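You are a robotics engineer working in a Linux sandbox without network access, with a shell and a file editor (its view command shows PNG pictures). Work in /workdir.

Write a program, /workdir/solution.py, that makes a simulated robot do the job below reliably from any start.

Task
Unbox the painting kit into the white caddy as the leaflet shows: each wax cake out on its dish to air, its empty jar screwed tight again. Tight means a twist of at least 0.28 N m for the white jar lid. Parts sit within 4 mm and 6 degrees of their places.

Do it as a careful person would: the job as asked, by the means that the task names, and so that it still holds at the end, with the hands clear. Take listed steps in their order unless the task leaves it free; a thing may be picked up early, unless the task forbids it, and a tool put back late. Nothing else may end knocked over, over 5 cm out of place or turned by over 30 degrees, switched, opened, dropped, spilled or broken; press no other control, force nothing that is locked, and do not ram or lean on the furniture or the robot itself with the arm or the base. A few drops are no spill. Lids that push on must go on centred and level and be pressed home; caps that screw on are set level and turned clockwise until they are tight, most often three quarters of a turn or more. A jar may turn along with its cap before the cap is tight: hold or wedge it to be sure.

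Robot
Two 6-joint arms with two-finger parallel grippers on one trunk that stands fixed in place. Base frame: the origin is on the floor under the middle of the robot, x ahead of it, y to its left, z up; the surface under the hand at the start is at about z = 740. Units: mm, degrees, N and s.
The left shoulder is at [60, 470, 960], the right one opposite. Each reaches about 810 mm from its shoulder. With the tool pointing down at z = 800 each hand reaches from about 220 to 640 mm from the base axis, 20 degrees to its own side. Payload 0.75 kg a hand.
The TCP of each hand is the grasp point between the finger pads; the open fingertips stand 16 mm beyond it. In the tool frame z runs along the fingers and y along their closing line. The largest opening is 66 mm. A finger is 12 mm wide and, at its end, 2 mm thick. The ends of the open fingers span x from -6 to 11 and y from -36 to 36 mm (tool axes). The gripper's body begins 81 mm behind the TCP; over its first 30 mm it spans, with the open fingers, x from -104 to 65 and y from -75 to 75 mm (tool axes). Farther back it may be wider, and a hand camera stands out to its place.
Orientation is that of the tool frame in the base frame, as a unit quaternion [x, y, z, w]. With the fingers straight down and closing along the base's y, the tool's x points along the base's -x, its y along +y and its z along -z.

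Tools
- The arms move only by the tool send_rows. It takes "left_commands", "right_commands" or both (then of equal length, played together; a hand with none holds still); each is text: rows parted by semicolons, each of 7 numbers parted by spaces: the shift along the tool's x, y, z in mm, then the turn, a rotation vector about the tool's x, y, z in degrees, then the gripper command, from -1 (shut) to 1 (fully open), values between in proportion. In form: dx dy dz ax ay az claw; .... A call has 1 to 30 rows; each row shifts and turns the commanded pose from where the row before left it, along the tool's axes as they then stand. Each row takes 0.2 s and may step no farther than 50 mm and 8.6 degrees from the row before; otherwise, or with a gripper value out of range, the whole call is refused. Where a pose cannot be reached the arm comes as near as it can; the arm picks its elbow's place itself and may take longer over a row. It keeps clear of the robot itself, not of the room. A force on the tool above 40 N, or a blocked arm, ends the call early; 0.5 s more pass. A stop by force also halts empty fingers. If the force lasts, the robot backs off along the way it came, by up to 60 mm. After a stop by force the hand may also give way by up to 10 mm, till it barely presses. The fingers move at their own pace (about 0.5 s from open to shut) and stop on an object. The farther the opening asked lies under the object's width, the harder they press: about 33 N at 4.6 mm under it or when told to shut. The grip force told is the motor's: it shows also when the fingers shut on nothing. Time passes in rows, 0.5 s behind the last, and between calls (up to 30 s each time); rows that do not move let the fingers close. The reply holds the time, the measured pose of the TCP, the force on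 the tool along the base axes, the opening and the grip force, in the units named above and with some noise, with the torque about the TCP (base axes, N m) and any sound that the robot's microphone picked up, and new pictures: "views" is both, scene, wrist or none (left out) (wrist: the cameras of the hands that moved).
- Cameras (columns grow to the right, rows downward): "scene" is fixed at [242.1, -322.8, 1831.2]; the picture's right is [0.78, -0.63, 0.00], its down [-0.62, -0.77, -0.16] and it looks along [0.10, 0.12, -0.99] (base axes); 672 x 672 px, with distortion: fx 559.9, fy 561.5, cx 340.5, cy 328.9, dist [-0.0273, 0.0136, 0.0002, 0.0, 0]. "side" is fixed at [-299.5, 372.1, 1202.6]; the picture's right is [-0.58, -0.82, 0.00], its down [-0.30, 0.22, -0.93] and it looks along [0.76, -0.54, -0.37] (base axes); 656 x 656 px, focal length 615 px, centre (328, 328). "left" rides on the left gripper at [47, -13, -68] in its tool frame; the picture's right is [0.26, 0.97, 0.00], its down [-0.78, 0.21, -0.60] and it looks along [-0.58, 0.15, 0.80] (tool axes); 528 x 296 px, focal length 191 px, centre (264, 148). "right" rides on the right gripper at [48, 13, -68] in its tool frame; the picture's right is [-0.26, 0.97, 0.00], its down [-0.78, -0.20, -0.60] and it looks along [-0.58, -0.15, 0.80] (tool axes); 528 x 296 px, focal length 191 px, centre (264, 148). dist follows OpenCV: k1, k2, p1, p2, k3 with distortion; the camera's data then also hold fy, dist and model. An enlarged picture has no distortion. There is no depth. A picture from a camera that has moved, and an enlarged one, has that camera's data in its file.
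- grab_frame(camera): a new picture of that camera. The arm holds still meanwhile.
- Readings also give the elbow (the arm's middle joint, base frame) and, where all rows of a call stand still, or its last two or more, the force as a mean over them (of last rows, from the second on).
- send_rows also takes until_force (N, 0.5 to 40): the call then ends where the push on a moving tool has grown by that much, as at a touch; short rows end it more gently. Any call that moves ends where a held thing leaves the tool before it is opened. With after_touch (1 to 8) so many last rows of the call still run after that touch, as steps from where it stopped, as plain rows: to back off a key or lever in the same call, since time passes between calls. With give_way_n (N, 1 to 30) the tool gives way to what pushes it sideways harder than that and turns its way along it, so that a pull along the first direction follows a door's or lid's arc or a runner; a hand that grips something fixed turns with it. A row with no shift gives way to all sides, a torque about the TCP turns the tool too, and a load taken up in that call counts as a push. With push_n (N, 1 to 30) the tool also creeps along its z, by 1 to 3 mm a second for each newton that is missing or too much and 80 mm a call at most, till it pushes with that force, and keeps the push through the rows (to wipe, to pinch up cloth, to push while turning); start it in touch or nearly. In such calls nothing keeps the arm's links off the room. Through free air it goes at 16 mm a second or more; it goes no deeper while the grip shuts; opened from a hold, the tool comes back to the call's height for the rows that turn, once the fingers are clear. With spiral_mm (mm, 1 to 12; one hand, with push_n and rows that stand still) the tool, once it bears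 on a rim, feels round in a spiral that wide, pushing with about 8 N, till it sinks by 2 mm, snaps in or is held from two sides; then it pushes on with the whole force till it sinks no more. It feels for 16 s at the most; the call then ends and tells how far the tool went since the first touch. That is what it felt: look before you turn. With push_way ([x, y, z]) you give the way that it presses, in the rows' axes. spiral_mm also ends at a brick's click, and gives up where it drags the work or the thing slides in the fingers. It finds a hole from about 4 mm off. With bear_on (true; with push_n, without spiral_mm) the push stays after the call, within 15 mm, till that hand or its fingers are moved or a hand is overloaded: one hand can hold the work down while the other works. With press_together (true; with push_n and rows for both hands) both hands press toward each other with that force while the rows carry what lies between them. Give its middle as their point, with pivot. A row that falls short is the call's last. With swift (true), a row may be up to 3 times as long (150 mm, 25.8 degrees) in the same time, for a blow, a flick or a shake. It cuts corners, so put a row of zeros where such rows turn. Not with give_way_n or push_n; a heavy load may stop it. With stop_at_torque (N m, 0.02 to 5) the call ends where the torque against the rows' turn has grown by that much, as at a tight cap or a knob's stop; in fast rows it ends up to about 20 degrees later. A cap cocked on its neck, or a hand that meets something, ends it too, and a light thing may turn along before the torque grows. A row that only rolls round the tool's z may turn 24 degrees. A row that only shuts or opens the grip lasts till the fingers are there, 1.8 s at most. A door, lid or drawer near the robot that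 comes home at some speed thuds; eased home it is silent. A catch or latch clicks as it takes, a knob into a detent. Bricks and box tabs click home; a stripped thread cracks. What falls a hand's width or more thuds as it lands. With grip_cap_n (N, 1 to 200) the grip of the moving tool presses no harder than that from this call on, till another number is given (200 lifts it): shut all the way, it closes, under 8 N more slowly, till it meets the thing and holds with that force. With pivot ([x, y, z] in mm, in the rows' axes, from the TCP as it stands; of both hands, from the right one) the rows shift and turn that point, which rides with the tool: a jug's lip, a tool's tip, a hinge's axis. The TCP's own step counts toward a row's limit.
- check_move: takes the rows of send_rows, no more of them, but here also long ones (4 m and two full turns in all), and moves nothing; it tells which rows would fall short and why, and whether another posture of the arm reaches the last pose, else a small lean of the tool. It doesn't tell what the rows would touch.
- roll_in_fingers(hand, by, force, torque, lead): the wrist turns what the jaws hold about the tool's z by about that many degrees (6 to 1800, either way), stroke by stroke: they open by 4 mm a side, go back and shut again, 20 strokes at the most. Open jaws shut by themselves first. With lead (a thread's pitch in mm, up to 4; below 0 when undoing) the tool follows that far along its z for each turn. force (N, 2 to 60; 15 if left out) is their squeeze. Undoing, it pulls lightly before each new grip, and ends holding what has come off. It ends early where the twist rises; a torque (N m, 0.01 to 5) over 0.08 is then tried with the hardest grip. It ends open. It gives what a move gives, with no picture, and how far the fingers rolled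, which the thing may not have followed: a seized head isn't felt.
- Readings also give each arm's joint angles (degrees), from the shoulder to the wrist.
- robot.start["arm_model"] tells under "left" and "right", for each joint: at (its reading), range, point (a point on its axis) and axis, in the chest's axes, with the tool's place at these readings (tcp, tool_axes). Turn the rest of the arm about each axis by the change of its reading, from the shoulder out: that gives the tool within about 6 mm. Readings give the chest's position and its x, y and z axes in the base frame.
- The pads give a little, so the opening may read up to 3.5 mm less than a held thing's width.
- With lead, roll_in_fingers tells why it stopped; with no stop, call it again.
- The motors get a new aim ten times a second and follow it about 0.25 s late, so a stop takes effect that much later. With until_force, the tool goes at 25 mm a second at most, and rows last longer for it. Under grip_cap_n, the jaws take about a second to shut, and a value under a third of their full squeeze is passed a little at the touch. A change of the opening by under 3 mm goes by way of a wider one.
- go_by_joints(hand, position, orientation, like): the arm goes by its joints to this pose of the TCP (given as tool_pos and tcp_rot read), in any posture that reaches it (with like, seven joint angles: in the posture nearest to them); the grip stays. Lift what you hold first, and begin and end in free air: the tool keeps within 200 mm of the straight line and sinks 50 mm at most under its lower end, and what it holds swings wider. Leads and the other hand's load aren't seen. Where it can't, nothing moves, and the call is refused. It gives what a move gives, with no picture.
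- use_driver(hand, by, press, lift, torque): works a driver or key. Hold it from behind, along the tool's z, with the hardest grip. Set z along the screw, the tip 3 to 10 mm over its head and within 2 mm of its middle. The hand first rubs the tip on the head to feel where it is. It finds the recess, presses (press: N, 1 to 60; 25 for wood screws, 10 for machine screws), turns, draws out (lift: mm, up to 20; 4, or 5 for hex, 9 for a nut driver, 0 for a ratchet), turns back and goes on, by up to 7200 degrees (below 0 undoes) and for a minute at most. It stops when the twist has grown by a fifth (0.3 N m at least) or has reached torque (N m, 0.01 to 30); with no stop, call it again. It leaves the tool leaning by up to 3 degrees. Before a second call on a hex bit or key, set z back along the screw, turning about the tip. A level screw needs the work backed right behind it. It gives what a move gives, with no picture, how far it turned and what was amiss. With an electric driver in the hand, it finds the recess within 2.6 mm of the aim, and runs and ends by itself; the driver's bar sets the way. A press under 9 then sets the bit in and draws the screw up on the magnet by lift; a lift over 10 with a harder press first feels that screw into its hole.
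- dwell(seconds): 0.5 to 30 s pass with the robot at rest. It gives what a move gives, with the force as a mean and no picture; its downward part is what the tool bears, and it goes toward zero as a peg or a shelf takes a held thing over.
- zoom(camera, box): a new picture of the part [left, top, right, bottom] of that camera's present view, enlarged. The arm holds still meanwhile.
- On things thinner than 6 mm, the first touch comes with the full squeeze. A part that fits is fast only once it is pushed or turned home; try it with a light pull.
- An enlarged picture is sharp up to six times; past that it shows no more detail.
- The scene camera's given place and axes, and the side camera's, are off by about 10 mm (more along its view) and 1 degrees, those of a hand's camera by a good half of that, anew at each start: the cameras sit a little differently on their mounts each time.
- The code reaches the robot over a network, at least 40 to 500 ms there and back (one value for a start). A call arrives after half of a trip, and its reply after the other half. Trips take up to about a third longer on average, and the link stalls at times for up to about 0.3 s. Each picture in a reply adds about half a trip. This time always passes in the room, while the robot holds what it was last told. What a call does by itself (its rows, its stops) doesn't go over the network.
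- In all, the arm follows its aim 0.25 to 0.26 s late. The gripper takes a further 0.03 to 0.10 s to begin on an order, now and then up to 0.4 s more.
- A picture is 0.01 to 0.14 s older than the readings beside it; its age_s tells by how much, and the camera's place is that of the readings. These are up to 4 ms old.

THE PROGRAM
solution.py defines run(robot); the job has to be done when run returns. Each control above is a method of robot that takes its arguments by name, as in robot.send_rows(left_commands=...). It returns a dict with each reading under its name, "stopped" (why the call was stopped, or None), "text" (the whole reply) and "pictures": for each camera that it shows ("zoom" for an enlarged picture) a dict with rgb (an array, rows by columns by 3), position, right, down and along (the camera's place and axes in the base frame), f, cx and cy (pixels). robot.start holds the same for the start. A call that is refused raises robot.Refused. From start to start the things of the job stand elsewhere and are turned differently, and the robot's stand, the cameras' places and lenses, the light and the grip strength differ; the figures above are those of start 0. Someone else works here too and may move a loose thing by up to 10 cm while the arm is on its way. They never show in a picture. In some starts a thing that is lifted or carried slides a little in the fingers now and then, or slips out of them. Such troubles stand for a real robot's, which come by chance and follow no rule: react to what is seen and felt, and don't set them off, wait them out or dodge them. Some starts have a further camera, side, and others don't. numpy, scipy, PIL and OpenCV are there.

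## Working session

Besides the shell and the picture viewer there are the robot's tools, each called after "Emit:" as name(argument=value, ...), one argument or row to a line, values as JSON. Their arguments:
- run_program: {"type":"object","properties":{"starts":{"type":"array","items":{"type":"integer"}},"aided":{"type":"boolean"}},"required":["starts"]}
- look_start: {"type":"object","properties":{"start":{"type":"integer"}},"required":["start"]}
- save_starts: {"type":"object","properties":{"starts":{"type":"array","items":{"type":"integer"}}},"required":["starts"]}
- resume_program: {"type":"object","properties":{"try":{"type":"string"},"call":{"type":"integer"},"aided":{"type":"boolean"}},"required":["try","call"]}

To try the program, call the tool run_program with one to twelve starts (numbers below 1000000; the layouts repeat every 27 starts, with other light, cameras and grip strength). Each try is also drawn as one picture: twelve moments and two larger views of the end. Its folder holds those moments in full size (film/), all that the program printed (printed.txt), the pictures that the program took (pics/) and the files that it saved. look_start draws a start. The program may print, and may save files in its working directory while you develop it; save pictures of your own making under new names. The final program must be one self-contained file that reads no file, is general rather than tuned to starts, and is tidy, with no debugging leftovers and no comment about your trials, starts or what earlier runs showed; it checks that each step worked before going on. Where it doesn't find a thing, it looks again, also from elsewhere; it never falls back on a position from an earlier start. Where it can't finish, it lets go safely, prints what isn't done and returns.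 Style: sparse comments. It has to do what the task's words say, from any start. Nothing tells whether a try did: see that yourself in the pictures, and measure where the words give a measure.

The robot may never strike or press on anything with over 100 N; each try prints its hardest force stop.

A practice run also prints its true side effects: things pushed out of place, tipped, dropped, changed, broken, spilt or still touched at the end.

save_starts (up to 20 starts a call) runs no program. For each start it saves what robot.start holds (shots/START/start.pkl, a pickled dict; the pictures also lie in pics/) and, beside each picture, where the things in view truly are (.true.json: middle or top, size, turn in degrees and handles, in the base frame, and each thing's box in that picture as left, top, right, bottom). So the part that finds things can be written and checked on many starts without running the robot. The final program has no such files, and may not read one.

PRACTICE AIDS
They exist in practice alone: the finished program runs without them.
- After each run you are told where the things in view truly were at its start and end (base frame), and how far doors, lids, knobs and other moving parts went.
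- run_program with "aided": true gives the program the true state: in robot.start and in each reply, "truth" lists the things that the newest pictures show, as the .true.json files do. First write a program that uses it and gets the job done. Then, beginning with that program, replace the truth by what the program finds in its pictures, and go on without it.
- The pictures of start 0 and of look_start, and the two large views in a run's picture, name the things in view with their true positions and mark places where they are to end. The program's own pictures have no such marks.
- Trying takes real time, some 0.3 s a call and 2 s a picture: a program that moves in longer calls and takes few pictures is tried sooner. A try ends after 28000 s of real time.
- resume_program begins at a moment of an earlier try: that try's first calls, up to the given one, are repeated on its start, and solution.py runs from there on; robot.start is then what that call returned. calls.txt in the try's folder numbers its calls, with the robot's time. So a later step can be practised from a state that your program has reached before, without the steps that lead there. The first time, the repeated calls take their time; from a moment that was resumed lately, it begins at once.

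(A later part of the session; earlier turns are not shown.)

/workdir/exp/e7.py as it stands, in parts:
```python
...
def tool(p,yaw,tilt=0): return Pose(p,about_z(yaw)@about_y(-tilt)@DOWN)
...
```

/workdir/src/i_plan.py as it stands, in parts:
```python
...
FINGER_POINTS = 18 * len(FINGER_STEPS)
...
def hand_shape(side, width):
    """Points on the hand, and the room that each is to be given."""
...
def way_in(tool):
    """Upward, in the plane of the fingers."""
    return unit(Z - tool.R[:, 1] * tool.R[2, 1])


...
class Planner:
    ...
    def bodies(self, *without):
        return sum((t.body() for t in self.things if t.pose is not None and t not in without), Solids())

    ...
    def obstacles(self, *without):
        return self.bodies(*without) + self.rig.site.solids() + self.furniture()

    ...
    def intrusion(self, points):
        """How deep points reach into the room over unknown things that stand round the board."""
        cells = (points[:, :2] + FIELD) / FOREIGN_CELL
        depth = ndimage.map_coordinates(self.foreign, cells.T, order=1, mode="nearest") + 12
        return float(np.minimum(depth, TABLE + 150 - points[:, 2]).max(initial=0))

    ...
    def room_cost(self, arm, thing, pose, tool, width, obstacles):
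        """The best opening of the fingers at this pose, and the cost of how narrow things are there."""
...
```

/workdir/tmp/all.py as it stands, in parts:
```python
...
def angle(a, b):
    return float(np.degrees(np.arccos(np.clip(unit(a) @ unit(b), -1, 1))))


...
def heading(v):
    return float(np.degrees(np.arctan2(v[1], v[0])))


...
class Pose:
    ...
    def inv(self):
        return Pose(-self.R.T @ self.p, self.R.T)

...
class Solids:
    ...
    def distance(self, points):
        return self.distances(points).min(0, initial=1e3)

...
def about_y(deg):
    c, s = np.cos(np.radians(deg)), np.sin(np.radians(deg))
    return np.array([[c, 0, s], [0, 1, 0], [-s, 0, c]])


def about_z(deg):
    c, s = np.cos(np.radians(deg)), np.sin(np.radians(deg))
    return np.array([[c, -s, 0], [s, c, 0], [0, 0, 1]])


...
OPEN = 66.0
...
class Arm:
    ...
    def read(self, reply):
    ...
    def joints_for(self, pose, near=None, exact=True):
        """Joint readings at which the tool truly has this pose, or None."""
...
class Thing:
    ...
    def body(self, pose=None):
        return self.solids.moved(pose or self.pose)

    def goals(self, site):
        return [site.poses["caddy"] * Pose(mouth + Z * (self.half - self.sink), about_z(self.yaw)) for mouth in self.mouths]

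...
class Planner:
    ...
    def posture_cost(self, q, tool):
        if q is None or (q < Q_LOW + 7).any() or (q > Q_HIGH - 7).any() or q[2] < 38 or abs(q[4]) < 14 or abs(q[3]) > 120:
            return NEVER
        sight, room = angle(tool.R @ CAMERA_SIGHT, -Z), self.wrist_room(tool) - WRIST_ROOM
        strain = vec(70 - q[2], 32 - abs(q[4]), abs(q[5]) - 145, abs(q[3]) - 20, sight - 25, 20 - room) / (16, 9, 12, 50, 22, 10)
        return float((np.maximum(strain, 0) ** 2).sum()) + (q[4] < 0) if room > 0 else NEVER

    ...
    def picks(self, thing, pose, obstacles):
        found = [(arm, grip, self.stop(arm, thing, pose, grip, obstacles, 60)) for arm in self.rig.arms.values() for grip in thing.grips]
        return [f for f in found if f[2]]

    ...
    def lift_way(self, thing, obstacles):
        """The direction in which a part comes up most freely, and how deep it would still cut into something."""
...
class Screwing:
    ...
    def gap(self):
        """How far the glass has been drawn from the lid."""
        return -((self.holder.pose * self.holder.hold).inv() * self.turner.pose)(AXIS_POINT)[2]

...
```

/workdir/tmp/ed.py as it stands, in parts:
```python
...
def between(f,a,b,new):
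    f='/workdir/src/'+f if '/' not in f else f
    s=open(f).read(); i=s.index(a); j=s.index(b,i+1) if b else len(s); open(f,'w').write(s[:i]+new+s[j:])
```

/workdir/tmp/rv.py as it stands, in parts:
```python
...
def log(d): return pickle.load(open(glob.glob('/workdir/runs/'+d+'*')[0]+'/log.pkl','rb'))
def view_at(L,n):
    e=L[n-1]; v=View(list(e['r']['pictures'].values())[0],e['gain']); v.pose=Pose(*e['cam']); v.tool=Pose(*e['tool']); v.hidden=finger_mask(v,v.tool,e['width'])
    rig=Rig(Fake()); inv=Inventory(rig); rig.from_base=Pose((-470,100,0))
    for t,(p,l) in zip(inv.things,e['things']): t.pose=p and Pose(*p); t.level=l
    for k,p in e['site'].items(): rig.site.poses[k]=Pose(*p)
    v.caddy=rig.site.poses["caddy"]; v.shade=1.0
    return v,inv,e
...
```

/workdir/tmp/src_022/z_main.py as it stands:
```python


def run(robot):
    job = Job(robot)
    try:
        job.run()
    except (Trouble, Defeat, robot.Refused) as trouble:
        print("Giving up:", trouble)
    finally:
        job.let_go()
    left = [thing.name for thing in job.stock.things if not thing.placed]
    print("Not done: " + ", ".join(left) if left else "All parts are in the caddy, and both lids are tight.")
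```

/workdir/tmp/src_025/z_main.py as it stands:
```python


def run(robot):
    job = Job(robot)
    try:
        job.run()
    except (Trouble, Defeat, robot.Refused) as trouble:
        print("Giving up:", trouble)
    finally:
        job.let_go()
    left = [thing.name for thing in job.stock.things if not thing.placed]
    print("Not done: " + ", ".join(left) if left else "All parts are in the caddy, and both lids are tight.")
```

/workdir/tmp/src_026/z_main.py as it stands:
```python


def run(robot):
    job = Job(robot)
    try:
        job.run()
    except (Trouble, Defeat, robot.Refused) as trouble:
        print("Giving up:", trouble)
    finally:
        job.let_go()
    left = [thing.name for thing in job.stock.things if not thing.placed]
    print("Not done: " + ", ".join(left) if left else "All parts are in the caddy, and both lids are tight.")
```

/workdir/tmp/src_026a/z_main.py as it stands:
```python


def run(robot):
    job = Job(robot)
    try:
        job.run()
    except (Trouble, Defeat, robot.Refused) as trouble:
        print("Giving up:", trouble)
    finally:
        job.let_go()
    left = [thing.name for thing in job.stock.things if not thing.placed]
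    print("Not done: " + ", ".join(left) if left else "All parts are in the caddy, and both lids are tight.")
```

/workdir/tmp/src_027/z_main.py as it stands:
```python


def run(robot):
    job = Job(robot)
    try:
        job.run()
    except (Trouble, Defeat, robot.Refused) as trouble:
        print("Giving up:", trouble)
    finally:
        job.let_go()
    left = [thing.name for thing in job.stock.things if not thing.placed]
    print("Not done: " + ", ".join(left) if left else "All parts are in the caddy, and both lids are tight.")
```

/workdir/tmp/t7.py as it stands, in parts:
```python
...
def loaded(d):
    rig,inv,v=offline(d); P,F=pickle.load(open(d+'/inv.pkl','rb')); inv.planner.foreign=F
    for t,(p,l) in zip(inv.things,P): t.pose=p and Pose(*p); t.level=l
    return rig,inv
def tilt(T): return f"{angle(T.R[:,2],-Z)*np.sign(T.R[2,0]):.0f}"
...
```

```bash
cd /workdir; grep -v "^  look\|^     " runs/027_start51/out.txt | cut -c1-170 | sed -n 14,62p | grep -v "^  ease"
```

```text
  grip 38 (41,) 41.0 0.0 F [-1.1  1.4  0.5]
  seek pink wax cake q 0.96 shown 1.00 tint 0.88 [-60.86  36.54 766.09] tilt 0.0 err [0.14 0.54 0.09] true tilt 0 yaw 144.0 
  => placed [0.55 0.09 0.02]
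TRANSFER 40 t 83.3 real 212 blue wax cake left -24 -24 [-105.01  233.99  757.99] -> [-61. -36. 766.] final 2+5 q [ 53.  39.  93. -20.  62. 135.] [57. 60. 48.  4. 47. -3.]
  seek blue wax cake q 0.65 shown 0.53 tint 0.60 [-104.8   233.83  758.01] tilt 0.0 err [ 0.2  -0.17  0.01] true tilt 0 yaw -90.0 
  settle [ 0.28  0.45 -0.28] -> [ 0.28  0.45 -0.28  0.13 -0.23 -0.24] 0.4 in 0 F [-0.6 -0.6  1.6]
  settle [-0.17  0.5  -0.53] -> [-0.17  0.5  -0.53  0.17 -0.15 -0.02] 0.3 in 0 F [ 0.5 -0.4  1.9]
  seek blue wax cake q 0.00 shown 0.06 tint 0.00 [-104.8   233.83  758.01] tilt 0.0 err [ 0.2  -0.17  0.01] true tilt 0 yaw -90.0 
TROUBLE 46 Trouble the blue wax cake is not to be seen
  grip 47 (51.0,) 50.8 0.0 F [-1.   0.2  2.4]
SURVEY 59 t 112.5 C [470. -55.   0.] []
TRANSFER 59 t 112.5 real 264 blue wax cake left -24 -24 [-105.02  233.97  758.  ] -> [-61. -36. 766.] final 3+5 q [ 53.  38.  94. -20.  62. 134.] [57. 60. 48.  4. 47. -3.
  seek blue wax cake q 0.72 shown 0.53 tint 0.60 [-104.86  233.71  757.95] tilt 0.0 err [ 0.14 -0.29 -0.05] true tilt 0 yaw -90.0 
  settle [ 0.2  -0.43 -0.17] -> [ 0.2  -0.43 -0.17 -0.14 -0.09  0.18] 0.4 in 0 F [-2.6  3.2  2.4]
  settle [-0.02  0.28  0.49] -> [-0.02  0.28  0.49 -0.01 -0.05  0.25] 0.2 in 0 F [-2.4  2.8  1.2]
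  seek blue wax cake q 0.00 shown 0.00 tint 0.00 [-104.86  233.71  757.95] tilt 0.0 err [ 0.14 -0.29 -0.05] true tilt 0 yaw -90.0 
TROUBLE 65 Trouble the blue wax cake is not to be seen
  grip 66 (51.8,) 51.8 0.0 F [-2.8  2.6  1. ]
SURVEY 78 t 143.5 C [470. -55.   0.] []
TRANSFER 78 t 143.5 real 313 blue wax cake left 24 24 [-105.02  233.97  758.  ] -> [-61. -36. 766.] final 3+2 q [ 53.  40.  92. -19.  63. -44.] [ 54.  60.  48.  16.  50. 
  seek blue wax cake q 0.96 shown 1.00 tint 0.66 [-104.75  234.3   757.98] tilt 0.0 err [ 0.25  0.3  -0.02] true tilt 0 yaw -90.0 
  settle [ 0.66 -0.18 -0.16] -> [ 0.66 -0.18 -0.16 -0.35 -0.06 -0.36] 0.6 in 0 F [-3.   4.1  1.1]
  settle [-0.16 -0.12  0.28] -> [-0.16 -0.12  0.28 -0.14  0.11  0.02] 0.1 in 0 F [-0.7 -0.5  2.2]
  seek blue wax cake q 0.96 shown 1.00 tint 0.69 [-104.9   234.05  757.93] tilt 0.0 err [ 0.1   0.05 -0.07] true tilt 0 yaw -90.0 
  settle [-0.31 -0.37  0.23] -> [-0.31 -0.37  0.23 -0.14  0.11  0.02] 0.5 in 0 F [-0.7 -0.5  2.2]
  grip 84 (0, 5) 31.0 4.7 F [-1.1  0.8  1.3]
   ! 86 send_rows ['stopped in row 6 (left hand): the held thing left the tool; the commanded pose is now the measured one']
TROUBLE 87 Trouble the left arm was stopped on its way
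  grip 88 (10.0,) 10.1 0.0 F [ 1.1 -0.5 -1.4]
SURVEY 99 t 171.4 C [470. -55.   0.] []
TRANSFER 99 t 171.4 real 372 blue wax cake left 34 34 [-104.93  234.04  757.99] -> [-61. -36. 766.] final 0+1 q [ 54.  48.  80. -20.  79. -33.] [  61.   54.   64.  -21.  
  seek blue wax cake q 0.96 shown 1.00 tint 0.64 [-104.82  234.    757.98] tilt 0.0 err [ 0.18 -0.   -0.02] true tilt 0 yaw -90.0 
  settle [-0.1   0.07  0.58] -> [-0.1   0.07  0.58  0.03 -0.12  0.21] 0.2 in 0 F [-2.4  4.5  2.3]
  settle [-0.47  0.45  0.51] -> [-0.47  0.45  0.51  0.06 -0.03  0.14] 0.3 in 0 F [-2.6  4.1  2.6]
  seek blue wax cake q 0.96 shown 1.00 tint 0.72 [-104.64  234.    757.94] tilt 0.0 err [ 0.36 -0.   -0.06] true tilt 0 yaw -90.0 
  settle [-0.29  0.45  0.46] -> [-0.29  0.45  0.46  0.06 -0.02  0.14] 0.5 in 0 F [-2.6  4.1  2.6]
  grip 105 (0, 5) 28.1 3.9 F [-2.3  3.   1. ]
  hold q 0.79 shown 0.39 d [ 0.24  0.02  0.1  -0.    0.    0.  ] w 28.1 [-60.94 -36.47 793.54] tilt 0.2 err [ 0.06  0.53 -0.46] true tilt 0 yaw 149.0
  hold q 0.79 shown 0.39 d [-1.28 -0.02  2.08  0.01  0.01 -0.  ] w 28.1 [-61.3  -34.36 773.84] tilt 0.3 err [-0.3  -0.36 -3.16] true tilt 0 yaw 149.0
  grip 113 (41,) 41.0 0.1 F [ 0.6 -0.5  1.6]
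  seek blue wax cake q 0.96 shown 1.00 tint 0.71 [-60.88 -34.99 765.87] tilt 0.0 err [ 0.12  0.01 -0.13] true tilt 0 yaw 148.0 
  => placed [1.02 0.13 0.01]
TRANSFER 115 t 219.0 real 425 jar left 12 12 [-109.92  271.71  768.49] -> [-61.  105.  772.5] final 0+0 q [ 43.  32. 100.  -4.  58. -25.] [  54.   45.   74.   -9.   54. -
  grip 118 (40,) 40.0 0.1 F [-4.5 -3.6 -1.3]
  grip 120 (66.0,) 65.9 0.0 F [-3.4 -3.9 -1.2]
  seek jar q 0.97 shown 1.00 tint 1.00 [-109.81  272.04  768.4 ] tilt 0.0 err [ 0.19  0.05 -0.1 ] true tilt 0 yaw -123.0 
  settle [-0.5   0.31  0.84] -> [-0.5   0.31  0.84 -0.04 -0.11  0.37] 0.5 in 0 F [-0.2  0.3  2.1]
  settle [-0.52  0.53 -0.45] -> [-0.52  0.53 -0.45  0.05 -0.03 -0.09] 0.4 in 0 F [ 0.2 -0.7  2.2]
```

```bash
cd /workdir; python3 - <<'E'
exec(open('/workdir/tmp/ed.py').read())
f='src/i_plan.py'
between(f,'''        for spare, extra in ((12, 0), (8, 0.6), (5, 2.5)):''','''        hidden = obstacles.hides''','''        for spare, extra in ((12, 0), (8, 0.6), (5, 2.5)):
            opening = min(width + spare, OPEN)
            points, room = hand_shape(arm.side, opening)
            closing = [hand_shape(arm.side, width + more)[0][:FINGER_POINTS] for more in range(0, spare, 4)]
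            swept, rooms = tool(np.vstack([points] + closing)), np.r_[room, np.tile(room[:FINGER_POINTS], len(closing))]
            gaps = [(obstacles.distance(swept + way_in(tool) * h) - rooms).min() for h in (0, 3, 12, 28)]
            own = (thing.body(pose).distance(tool(points) + way_in(tool) * h) - 0.3 * room for h in (0, 12))
            if min(gaps) > 0.3 and all(gap.min() > 0.5 for gap in own):
                best = min(best, (extra + 0.5 * max(5 - min(gaps[1:]), 0) ** 2 + 0.5 * self.intrusion(swept), opening))
            if not -4 < min(gaps) < 2.5:
                break
''')
E
sed -n '/def room_cost/,/def stop/p' src/i_plan.py
cat > tmp/t36.py <<'E'
exec(open('/workdir/tmp/rv.py').read().split("if __name__")[0])
L=log('027_start51'); v,inv,e=view_at(L,83); P=inv.planner; P.foreign=np.full((200,300),-99.); th=inv.things[1]
print(P.room_cost(inv.rig.arms['left'],th,th.pose,v.tool,29,P.obstacles(th)))
for w in (41,37,33,31,29):
    p,r=hand_shape(1.0,w); d=P.obstacles(th).distance(v.tool(p)); k=(d-r).argmin(); j=P.bodies(th).distance(v.tool(p)); print(w,(d-r).min().round(1),p[k],j.min().round(1),p[j.argmin()])
E
python3 tmp/t36.py; (python3 tmp/t35.py 11 22 18 0 1 3 4 5 6 7 8 9 10 11 > tmp/o0.txt 2>&1 & python3 tmp/t35.py 11 24 12 13 14 15 16 17 19 20 21 23 25 26 > tmp/o1.txt 2>&1; wait); sort -n tmp/o0.txt tmp/o1.txt | sed 's/ o12//g; s/ | /|/g'
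```

```text
    def room_cost(self, arm, thing, pose, tool, width, obstacles):
        """The best opening of the fingers at this pose, and the cost of how narrow things are there."""
        obstacles, best = obstacles.near(tool((0, 0, -70)), 190), (NEVER, OPEN)
        for spare, extra in ((12, 0), (8, 0.6), (5, 2.5)):
            opening = min(width + spare, OPEN)
            points, room = hand_shape(arm.side, opening)
            closing = [hand_shape(arm.side, width + more)[0][:FINGER_POINTS] for more in range(0, spare, 4)]
            swept, rooms = tool(np.vstack([points] + closing)), np.r_[room, np.tile(room[:FINGER_POINTS], len(closing))]
            gaps = [(obstacles.distance(swept + way_in(tool) * h) - rooms).min() for h in (0, 3, 12, 28)]
            own = (thing.body(pose).distance(tool(points) + way_in(tool) * h) - 0.3 * room for h in (0, 12))
            if min(gaps) > 0.3 and all(gap.min() > 0.5 for gap in own):
                best = min(best, (extra + 0.5 * max(5 - min(gaps[1:]), 0) ** 2 + 0.5 * self.intrusion(swept), opening))
            if not -4 < min(gaps) < 2.5:
                break
        hidden = obstacles.hides([pose.p + Z * thing.depth(pose.R)], tool((47, 0, -68)) + 30 * Z)[0]
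        return best[0] + 6 * hidden, best[1]

    def stop(self, arm, thing, pose, grip, obstacles, limit=NEVER):
(np.float64(1000000.0), 66.0)
41 2.3 [-16.61  24.57 -26.  ] 4.9 [-14.12  23.89 -19.  ]
37 0.8 [-14.12  21.89 -19.  ] 3.1 [-14.12  21.89 -19.  ]
33 -0.9 [-14.12  19.89 -19.  ] 1.4 [-14.12  19.89 -19.  ]
31 -1.8 [-14.12  18.89 -19.  ] 0.5 [-14.12  18.89 -19.  ]
29 -2.6 [-14.12  17.89 -19.  ] -0.3 [-14.12  17.89 -19.  ]
0 24s pcake:L34/34 0+2|bcake:R24/24 1+0|jjar:L24/24 0+0|jjar:L12/12> 0+0|jjar:R12/12 0+0|ltray:R25/25 4+0|ltray:L15/15> 0+0|ltray:R0/0 0+0|ptube:R52/52 0+1|btube:R0/0 0+0|ppen:R-45/45 7+0|bpen:R-45/45 7+1|ttweezers:R-45/45 7+1
1 14s pcake:L12/12 0+0|bcake:L24/24 0+1|jjar:L28/12 0+0|jjar:L40/40 0+1|ltray:L0/0 0+2|ltray:L15/15> 0+0|ltray:R0/0 0+0|ptube:R52/52 0+1|btube:R0/-0 0+0|ppen:R-31/60 5+1|bpen:R-39/52 7+1|ttweezers:R-38/52 7+1
3 17s pcake:L12/12 2+0|bcake:L24/24 0+1|jjar:L12/12 0+0|jjar:L43/-40 0+7|ltray:L0/0 0+2|ltray:L15/15> 0+0|ltray:R0/0 0+0|ptube:R52/52 0+1|btube:R0/-0 0+0|ppen:R-31/60 5+1|bpen:R-39/52 7+1|ttweezers:R-38/52 7+1
4 17s ltray:L13/30> 0+1|pcake:L24/24 0+1|bcake:R34/34 1+0|jjar:L6/24 0+0|jjar:R12/12 0+0|ltray:R0/0 0+0|ltray:L25/25 0+3|ptube:R52/52 0+1|btube:R0/-0 0+0|ppen:R-31/60 6+1|bpen:R-45/45 7+0|ttweezers:R-45/45 7+1
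5 15s pcake:L12/12 0+1|bcake:L34/34 0+1|jjar:L12/12 0+0|jjar:R12/12 0+0|ltray:L25/25 0+2|ltray:L15/15> 3+0 o8|ltray:R0/0 0+0|ptube:R52/52 0+1|btube:R-31/60 6+1 o8|ppen:R-31/60 5+2|bpen:R-45/45 7+0|ttweezers:R-45/45 8+0
6 18s pcake:L24/24 0+1|bcake:L34/34 0+2|jjar:L12/12 0+0|jjar:L24/24> 0+0|jjar:R12/12 0+0|ltray:L25/25 0+3|ltray:L15/15> 0+0|ltray:R0/0 0+1|ptube:R52/52 0+3|btube:R32/32 0+0|ppen:R-31/60 4+2|bpen:R-45/45 8+0|ttweezers:R-45/45 8+1
7 15s pcake:L12/12 0+1|bcake:L34/34 0+1|jjar:L12/12 0+0|jjar:L46/46 0+3|ltray:L25/25 0+2|ltray:L15/15> 0+0|ltray:R0/0 0+0|ptube:R52/52 1+1|btube:R-38/52 6+1|ppen:R-31/60 5+2|bpen:R-45/45 7+0|ttweezers:R-45/45 8+0
8 15s pcake:L12/12 0+0|bcake:L24/24 0+1|jjar:L12/12 0+0|jjar:L24/40 0+1|ltray:L0/0 0+2|ltray:L15/15> 0+0|ltray:R0/0 0+0|ptube:R40/40 2+0|btube:R0/-0 0+0|ppen:R-31/60 5+1|bpen:R-39/52 7+1|ttweezers:R-38/52 7+1
9 16s pcake:L12/12 0+0|bcake:L-24/-24 3+3|jjar:L42/-40 0+5|jjar:L25/40 0+1|ltray:L0/0 0+2|ltray:L15/15> 0+0|ltray:R0/0 0+0|ptube:R52/52 1+1|btube:R0/-0 0+0|ppen:R-31/60 5+1|bpen:R-39/52 7+1|ttweezers:R-38/52 7+1
10 11s pcake:L12/12 0+0|bcake:L24/24 0+1|jjar:L20/0 0+0|ltray:L0/0 0+2|ltray:L25/15> 0+0|ltray:R0/0 0+0|ptube:R52/52 0+1|btube:R0/-0 0+0|ppen:R-31/60 5+1|bpen:R-39/52 7+1|ttweezers:R-38/52 7+1
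11 16s pcake:L12/12 0+0|bcake:L24/24 0+1|jjar:L12/12 0+0|jjar:L40/40 0+1|ltray:L0/0 0+2|ltray:L15/15> 0+0|ltray:R0/0 0+0|ptube:R52/52 0+1|btube:R12/12 0+0|ppen:R-31/60 5+1|bpen:R-39/52 7+1|ttweezers:R-38/52 7+1
12 19s pcake:L34/34 0+1|bcake:L12/12> 0+0|bcake:R12/12 0+0|jjar:L37/58 1+1|jjar:L-31/52> 5+1|jjar:R12/12 0+0|ltray:L15/15> 0+0|ltray:R0/0 0+0|ltray:L30/30> 0+0|ltray:R25/25 0+0|ptube:R52/52 0+1|btube:R12/12 0+0|ppen:R-24/68 3+2|bpen:R-46/45 8+0|ttweezers:R-45/45 8+0
13 18s pcake:L24/24 2+1|bcake:R34/34 1+0|jjar:R12/12 0+0|jjar:L12/12 0+0|ltray:L25/25 0+3|ltray:L15/15> 0+0|ltray:R0/0 0+0|ptube:R52/52 0+1|btube:R0/-0 0+0|ppen:R-31/60 6+1|bpen:R-45/45 7+0|ttweezers:R-45/45 7+1
14 25s pcake:L24/24 0+0|bcake:R34/34 0+0|jjar:L12/12 0+0|jjar:L12/12> 0+0|jjar:R12/12 0+0|ltray:L25/25 0+2|ltray:L15/15> 0+0|ltray:R0/0 0+0|ptube:R52/52 0+1|btube:R0/0 0+0|ppen:R-31/60 6+1|bpen:R-39/52 7+1|ttweezers:R-38/52 6+1
15 46s pcake:L12/12 0+0|bcake:L24/24 0+1|jjar:L12/12 0+0|jar NONE|ltray:L0/0 0+2|ltray:L15/15> 0+0|ltray:R0/0 0+0|ptube:R52/52 1+1|btube:R19/16> 0+0|btube:R-30/60 3+1|ppen:R-31/60 5+1|bpen:R-39/52 7+1|ttweezers:R-38/52 7+1
16 14s pcake:L12/12 0+0|bcake:L24/24 0+1|jjar:L12/12 0+0|jjar:L40/40 0+1|ltray:L0/0 0+2|ltray:L11/0> 7+0 o5|ltray:R0/0 0+0|ptube:R52/52 0+1|btube:R-15/60 1+1|ppen:R-31/60 5+1|bpen:R-39/52 7+1|ttweezers:R-38/52 7+1
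17 16s pcake:L12/12 0+0|bcake:L24/24 0+1|jjar:L12/12 0+0|jjar:L42/-40 0+7|ltray:L0/0 0+2|ltray:L15/15> 0+0|ltray:R0/0 0+0|ptube:R52/52 0+1|btube:R12/12 1+0|ppen:R-31/60 5+1|bpen:R-39/52 7+1|ttweezers:R-38/52 7+1
18 19s pcake:L24/24 1+1 o8|bcake:R34/34 1+0|jjar:R12/12 0+0|jjar:L12/12 0+0|ltray:L25/25 0+3|ltray:L15/15> 0+0|ltray:R0/0 0+0|ptube:R52/52 0+1|btube:R0/-0 0+0|ppen:R-31/60 6+1|bpen:R-45/45 7+0|ttweezers:R-45/45 7+1
19 14s pcake:L12/12 0+0|bcake:L24/24 0+1|jjar:L5/24 0+0|jjar:R12/12 0+0|ltray:L0/0 0+2|ltray:L15/15> 0+0|ltray:R0/0 0+0|ptube:R52/52 0+1|btube:R0/-0 0+0|ppen:R-31/60 5+1|bpen:R-39/52 7+1|ttweezers:R-38/52 7+1
20 15s pcake:L12/12 0+0|bcake:L24/24 0+1|jjar:L12/12 0+0|jjar:R12/12 0+0|ltray:L0/0 0+2|ltray:L15/15> 5+0 o5|ltray:R0/0 0+0|ptube:R52/52 0+1|btube:R-30/60 4+1|ppen:R-31/60 5+1|bpen:R-39/52 7+1|ttweezers:R-38/52 7+1
21 18s pcake:L12/12 1+0|bcake:L24/24 0+1|jjar:L12/12 0+0|jjar:L20/40 0+1|ltray:L0/0 0+2|ltray:L15/15> 0+0|ltray:R0/0 0+0|ptube:R52/52 0+1|btube:R0/-0 0+0|ppen:R-31/60 5+1|bpen:R-39/52 7+1|ttweezers:R-38/52 7+1
22 71s pcake:L24/24 0+1|blue wax cake NONE|NUDGE left -15 from [-17.61  -7.17   2.29] by [ 8.53 21.12  0.  ] 42s|jjar:L12/12 0+0|jjar:L24/24> 0+0|jjar:R12/12 0+0|lilac tray NONE|ltray:L25/25 0+3|ptube:R52/52 0+1|btube:R0/-0 0+0|ppen:R-31/60 6+1|bpen:R-45/45 7+0|ttweezers:R-45/45 7+1
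23 15s pcake:L12/12 0+1|bcake:L34/34 0+1|jjar:L12/12 0+0|jjar:R12/12 0+0|ltray:L25/25 0+2|ltray:L15/15> 2+0 o8|ltray:R0/0 0+0|ptube:R40/40 0+2|btube:R12/12 0+0|ppen:R-31/60 5+2|bpen:R-45/45 7+0|ttweezers:R-45/45 8+0
24 54s pcake:L12/12 0+1|bcake:L0/-0> 1+0|bcake:R12/12 0+0|jjar:L12/12 0+0|jjar:R40/40 1+0|ltray:L25/25 0+2|ltray:L15/15> 0+0|ltray:R0/0 0+0|ptube:R46/46 1+1|btube:R19/16> 1+0|btube:R50/-40 0+6|ppen:R-31/60 5+2|bpen:R-45/45 7+0|ttweezers:R-45/45 8+0
25 16s pcake:L24/24 0+1|bcake:L34/34 0+2|jjar:L12/12 0+0|jjar:L24/24> 0+0|jjar:R12/12 0+0|ltray:L25/25 0+3|ltray:L30/30> 2+0|ltray:R0/0 0+1|ptube:R52/52 1+3|btube:R12/12 0+2|ppen:R-31/60 4+2|bpen:R-45/45 8+0|ttweezers:R-45/45 8+1
26 16s pcake:L24/24 0+1|bcake:R34/34 0+0|jjar:R12/12 0+0|jjar:L12/12 0+0|ltray:L25/25 0+3|ltray:L15/15> 0+0|ltray:R0/0 0+0|ptube:R52/52 0+1|btube:R0/-0 0+0|ppen:R-31/60 6+1|bpen:R-45/45 7+0|ttweezers:R-45/45 7+1
```

```bash
cd /workdir; grep "^TRANSFER.*jar" runs/026_start42/out.txt | cut -c1-170; cat > tmp/t38.py <<'E'
sys_argv=__import__('sys').argv; sys_argv[1:]=['x']; exec(open('/workdir/tmp/t7.py').read())
rig,inv=loaded('runs/012_start42'); P=inv.planner
for th in inv.things[:3]: th.pose=th.goals(rig.site)[0]; th.placed=True
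th=inv.things[3]; print(th.pose.p,th.pose.R[:,2],th.level); ob=P.obstacles(th); print(P.lift_way(th,ob))
pk=P.picks(th,th.pose,ob); print([(a.name,g.tilt,round(s.cost),tilt(s.tool)) for a,g,s in pk])
arm=rig.arms['left']
for g in th.grips[:9]:
    pose=Pose(th.pose.p,about_z(heading(th.pose.R[:,2]))@about_y(angle(th.pose.R[:,2],Z))); out=[]
    for spin in range(0,360,10):
        t=pose*Pose(R=about_z(spin))*g.pose; q=arm.joints_for(t,exact=False); c=P.posture_cost(q,t)
        if c<60 and abs(t.R[2,1])<0.42:
            pts,r=hand_shape(1.,55); out.append(f"{spin}:{c:.0f}/{(ob.distance(t(pts))-r).min():.0f}/{P.room_cost(arm,th,pose,t,43,ob)[0]:.0f}/{P.intrusion(t(pts)):.0f}")
    print(g.tilt,*out)
E
python3 tmp/t38.py | cut -c1-300
```

```text
TRANSFER 61 t 125.4 real 229 jar left 12 12 [-112.47  297.93  768.5 ] -> [-61.  105.  772.5] final 0+0 q [ 36.  22. 119.  15.  45.  39.] [  59.   39.   85.  -11.   48. -1
TRANSFER 115 t 216.8 real 380 jar left 40 52 [145.82  56.07 761.17] -> [ -61.  -105.   772.5] final 9+2 q [ 36.  61.  54.  39.  33. 148.] [ 72.  59.  62. -64.  26. -98.]
[145.76  56.08 761.18] [ 0.38 -0.    0.93] False
(array([0., 0., 1.]), 0)
[]
0
12
12
24
24
32
32
40
40
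```

```bash
cd /workdir; sed -i 's/th.grips\[:9\]/th.grips[7:17]/; s/^arm=rig.arms\[.left.\]/arm=rig.arms[os.environ["A"]]/; 1i import os' tmp/t38.py; A=left python3 tmp/t38.py | cut -c1-300; A=right python3 tmp/t38.py | tail -10 | cut -c1-300
```

```text
[145.76  56.08 761.18] [ 0.38 -0.    0.93] False
(array([0., 0., 1.]), 0)
[]
40
40
46
46
52 320:6/-12/1000000/0 330:6/-8/1000000/0
52 130:2/-1/1000000/0 150:4/-0/1000000/0
58 310:7/-20/1000000/0 320:7/-22/1000000/0 330:6/-18/1000000/0 340:6/-16/1000000/0
58 130:1/-3/1000000/0 140:5/-3/1000000/0 150:3/-5/1000000/0 160:1/-4/1000000/0
70 120:2/-13/1000000/0 130:5/-13/1000000/0 160:3/-11/1000000/0 170:1/-10/1000000/0
70 300:12/-18/1000000/0 310:13/-27/1000000/0 340:10/-24/1000000/0 350:9/-21/1000000/0
40
40
46
46
52 40:6/-13/1000000/0
52 210:4/-0/1000000/0
58 20:6/-19/1000000/0 30:7/-21/1000000/0 40:7/-23/1000000/0 50:7/-15/1000000/4
58 200:1/-4/1000000/0 210:3/-5/1000000/0 220:5/-8/1000000/0 230:1/-20/1000000/0
70 200:2/-14/1000000/0 230:5/-28/1000000/0 240:2/-29/1000000/1
70 20:10/-28/1000000/0 50:14/-29/1000000/0 60:12/-12/1000000/6
```

```bash
cd /workdir && wc -l src/*.py && cat build.sh && ls runs | tail -20
```

```text
   173 src/a_geom.py
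   197 src/b_edges.py
   163 src/c_model.py
   105 src/d_kin.py
   342 src/e_arm.py
    94 src/f_overhead.py
   225 src/g_things.py
   164 src/h_detect.py
   272 src/i_plan.py
   164 src/j_survey.py
   335 src/k_handling.py
   279 src/l_jars.py
    95 src/m_job.py
    12 src/z_main.py
  2620 total
#!/bin/bash
# build.sh [extra files]: solution.py = src/[a-y]_*.py + extras (default src/z_main.py)
cd /workdir; cat src/[a-y]_*.py ${@:-src/z_main.py} > solution.py
025_start37
025_start43
026_start29
026_start34
026_start35
026_start42
026_start43
026_start44
027_start28
027_start33
027_start38
027_start40
027_start41
027_start46
027_start47
027_start48
027_start49
027_start50
027_start51
027_start52
```

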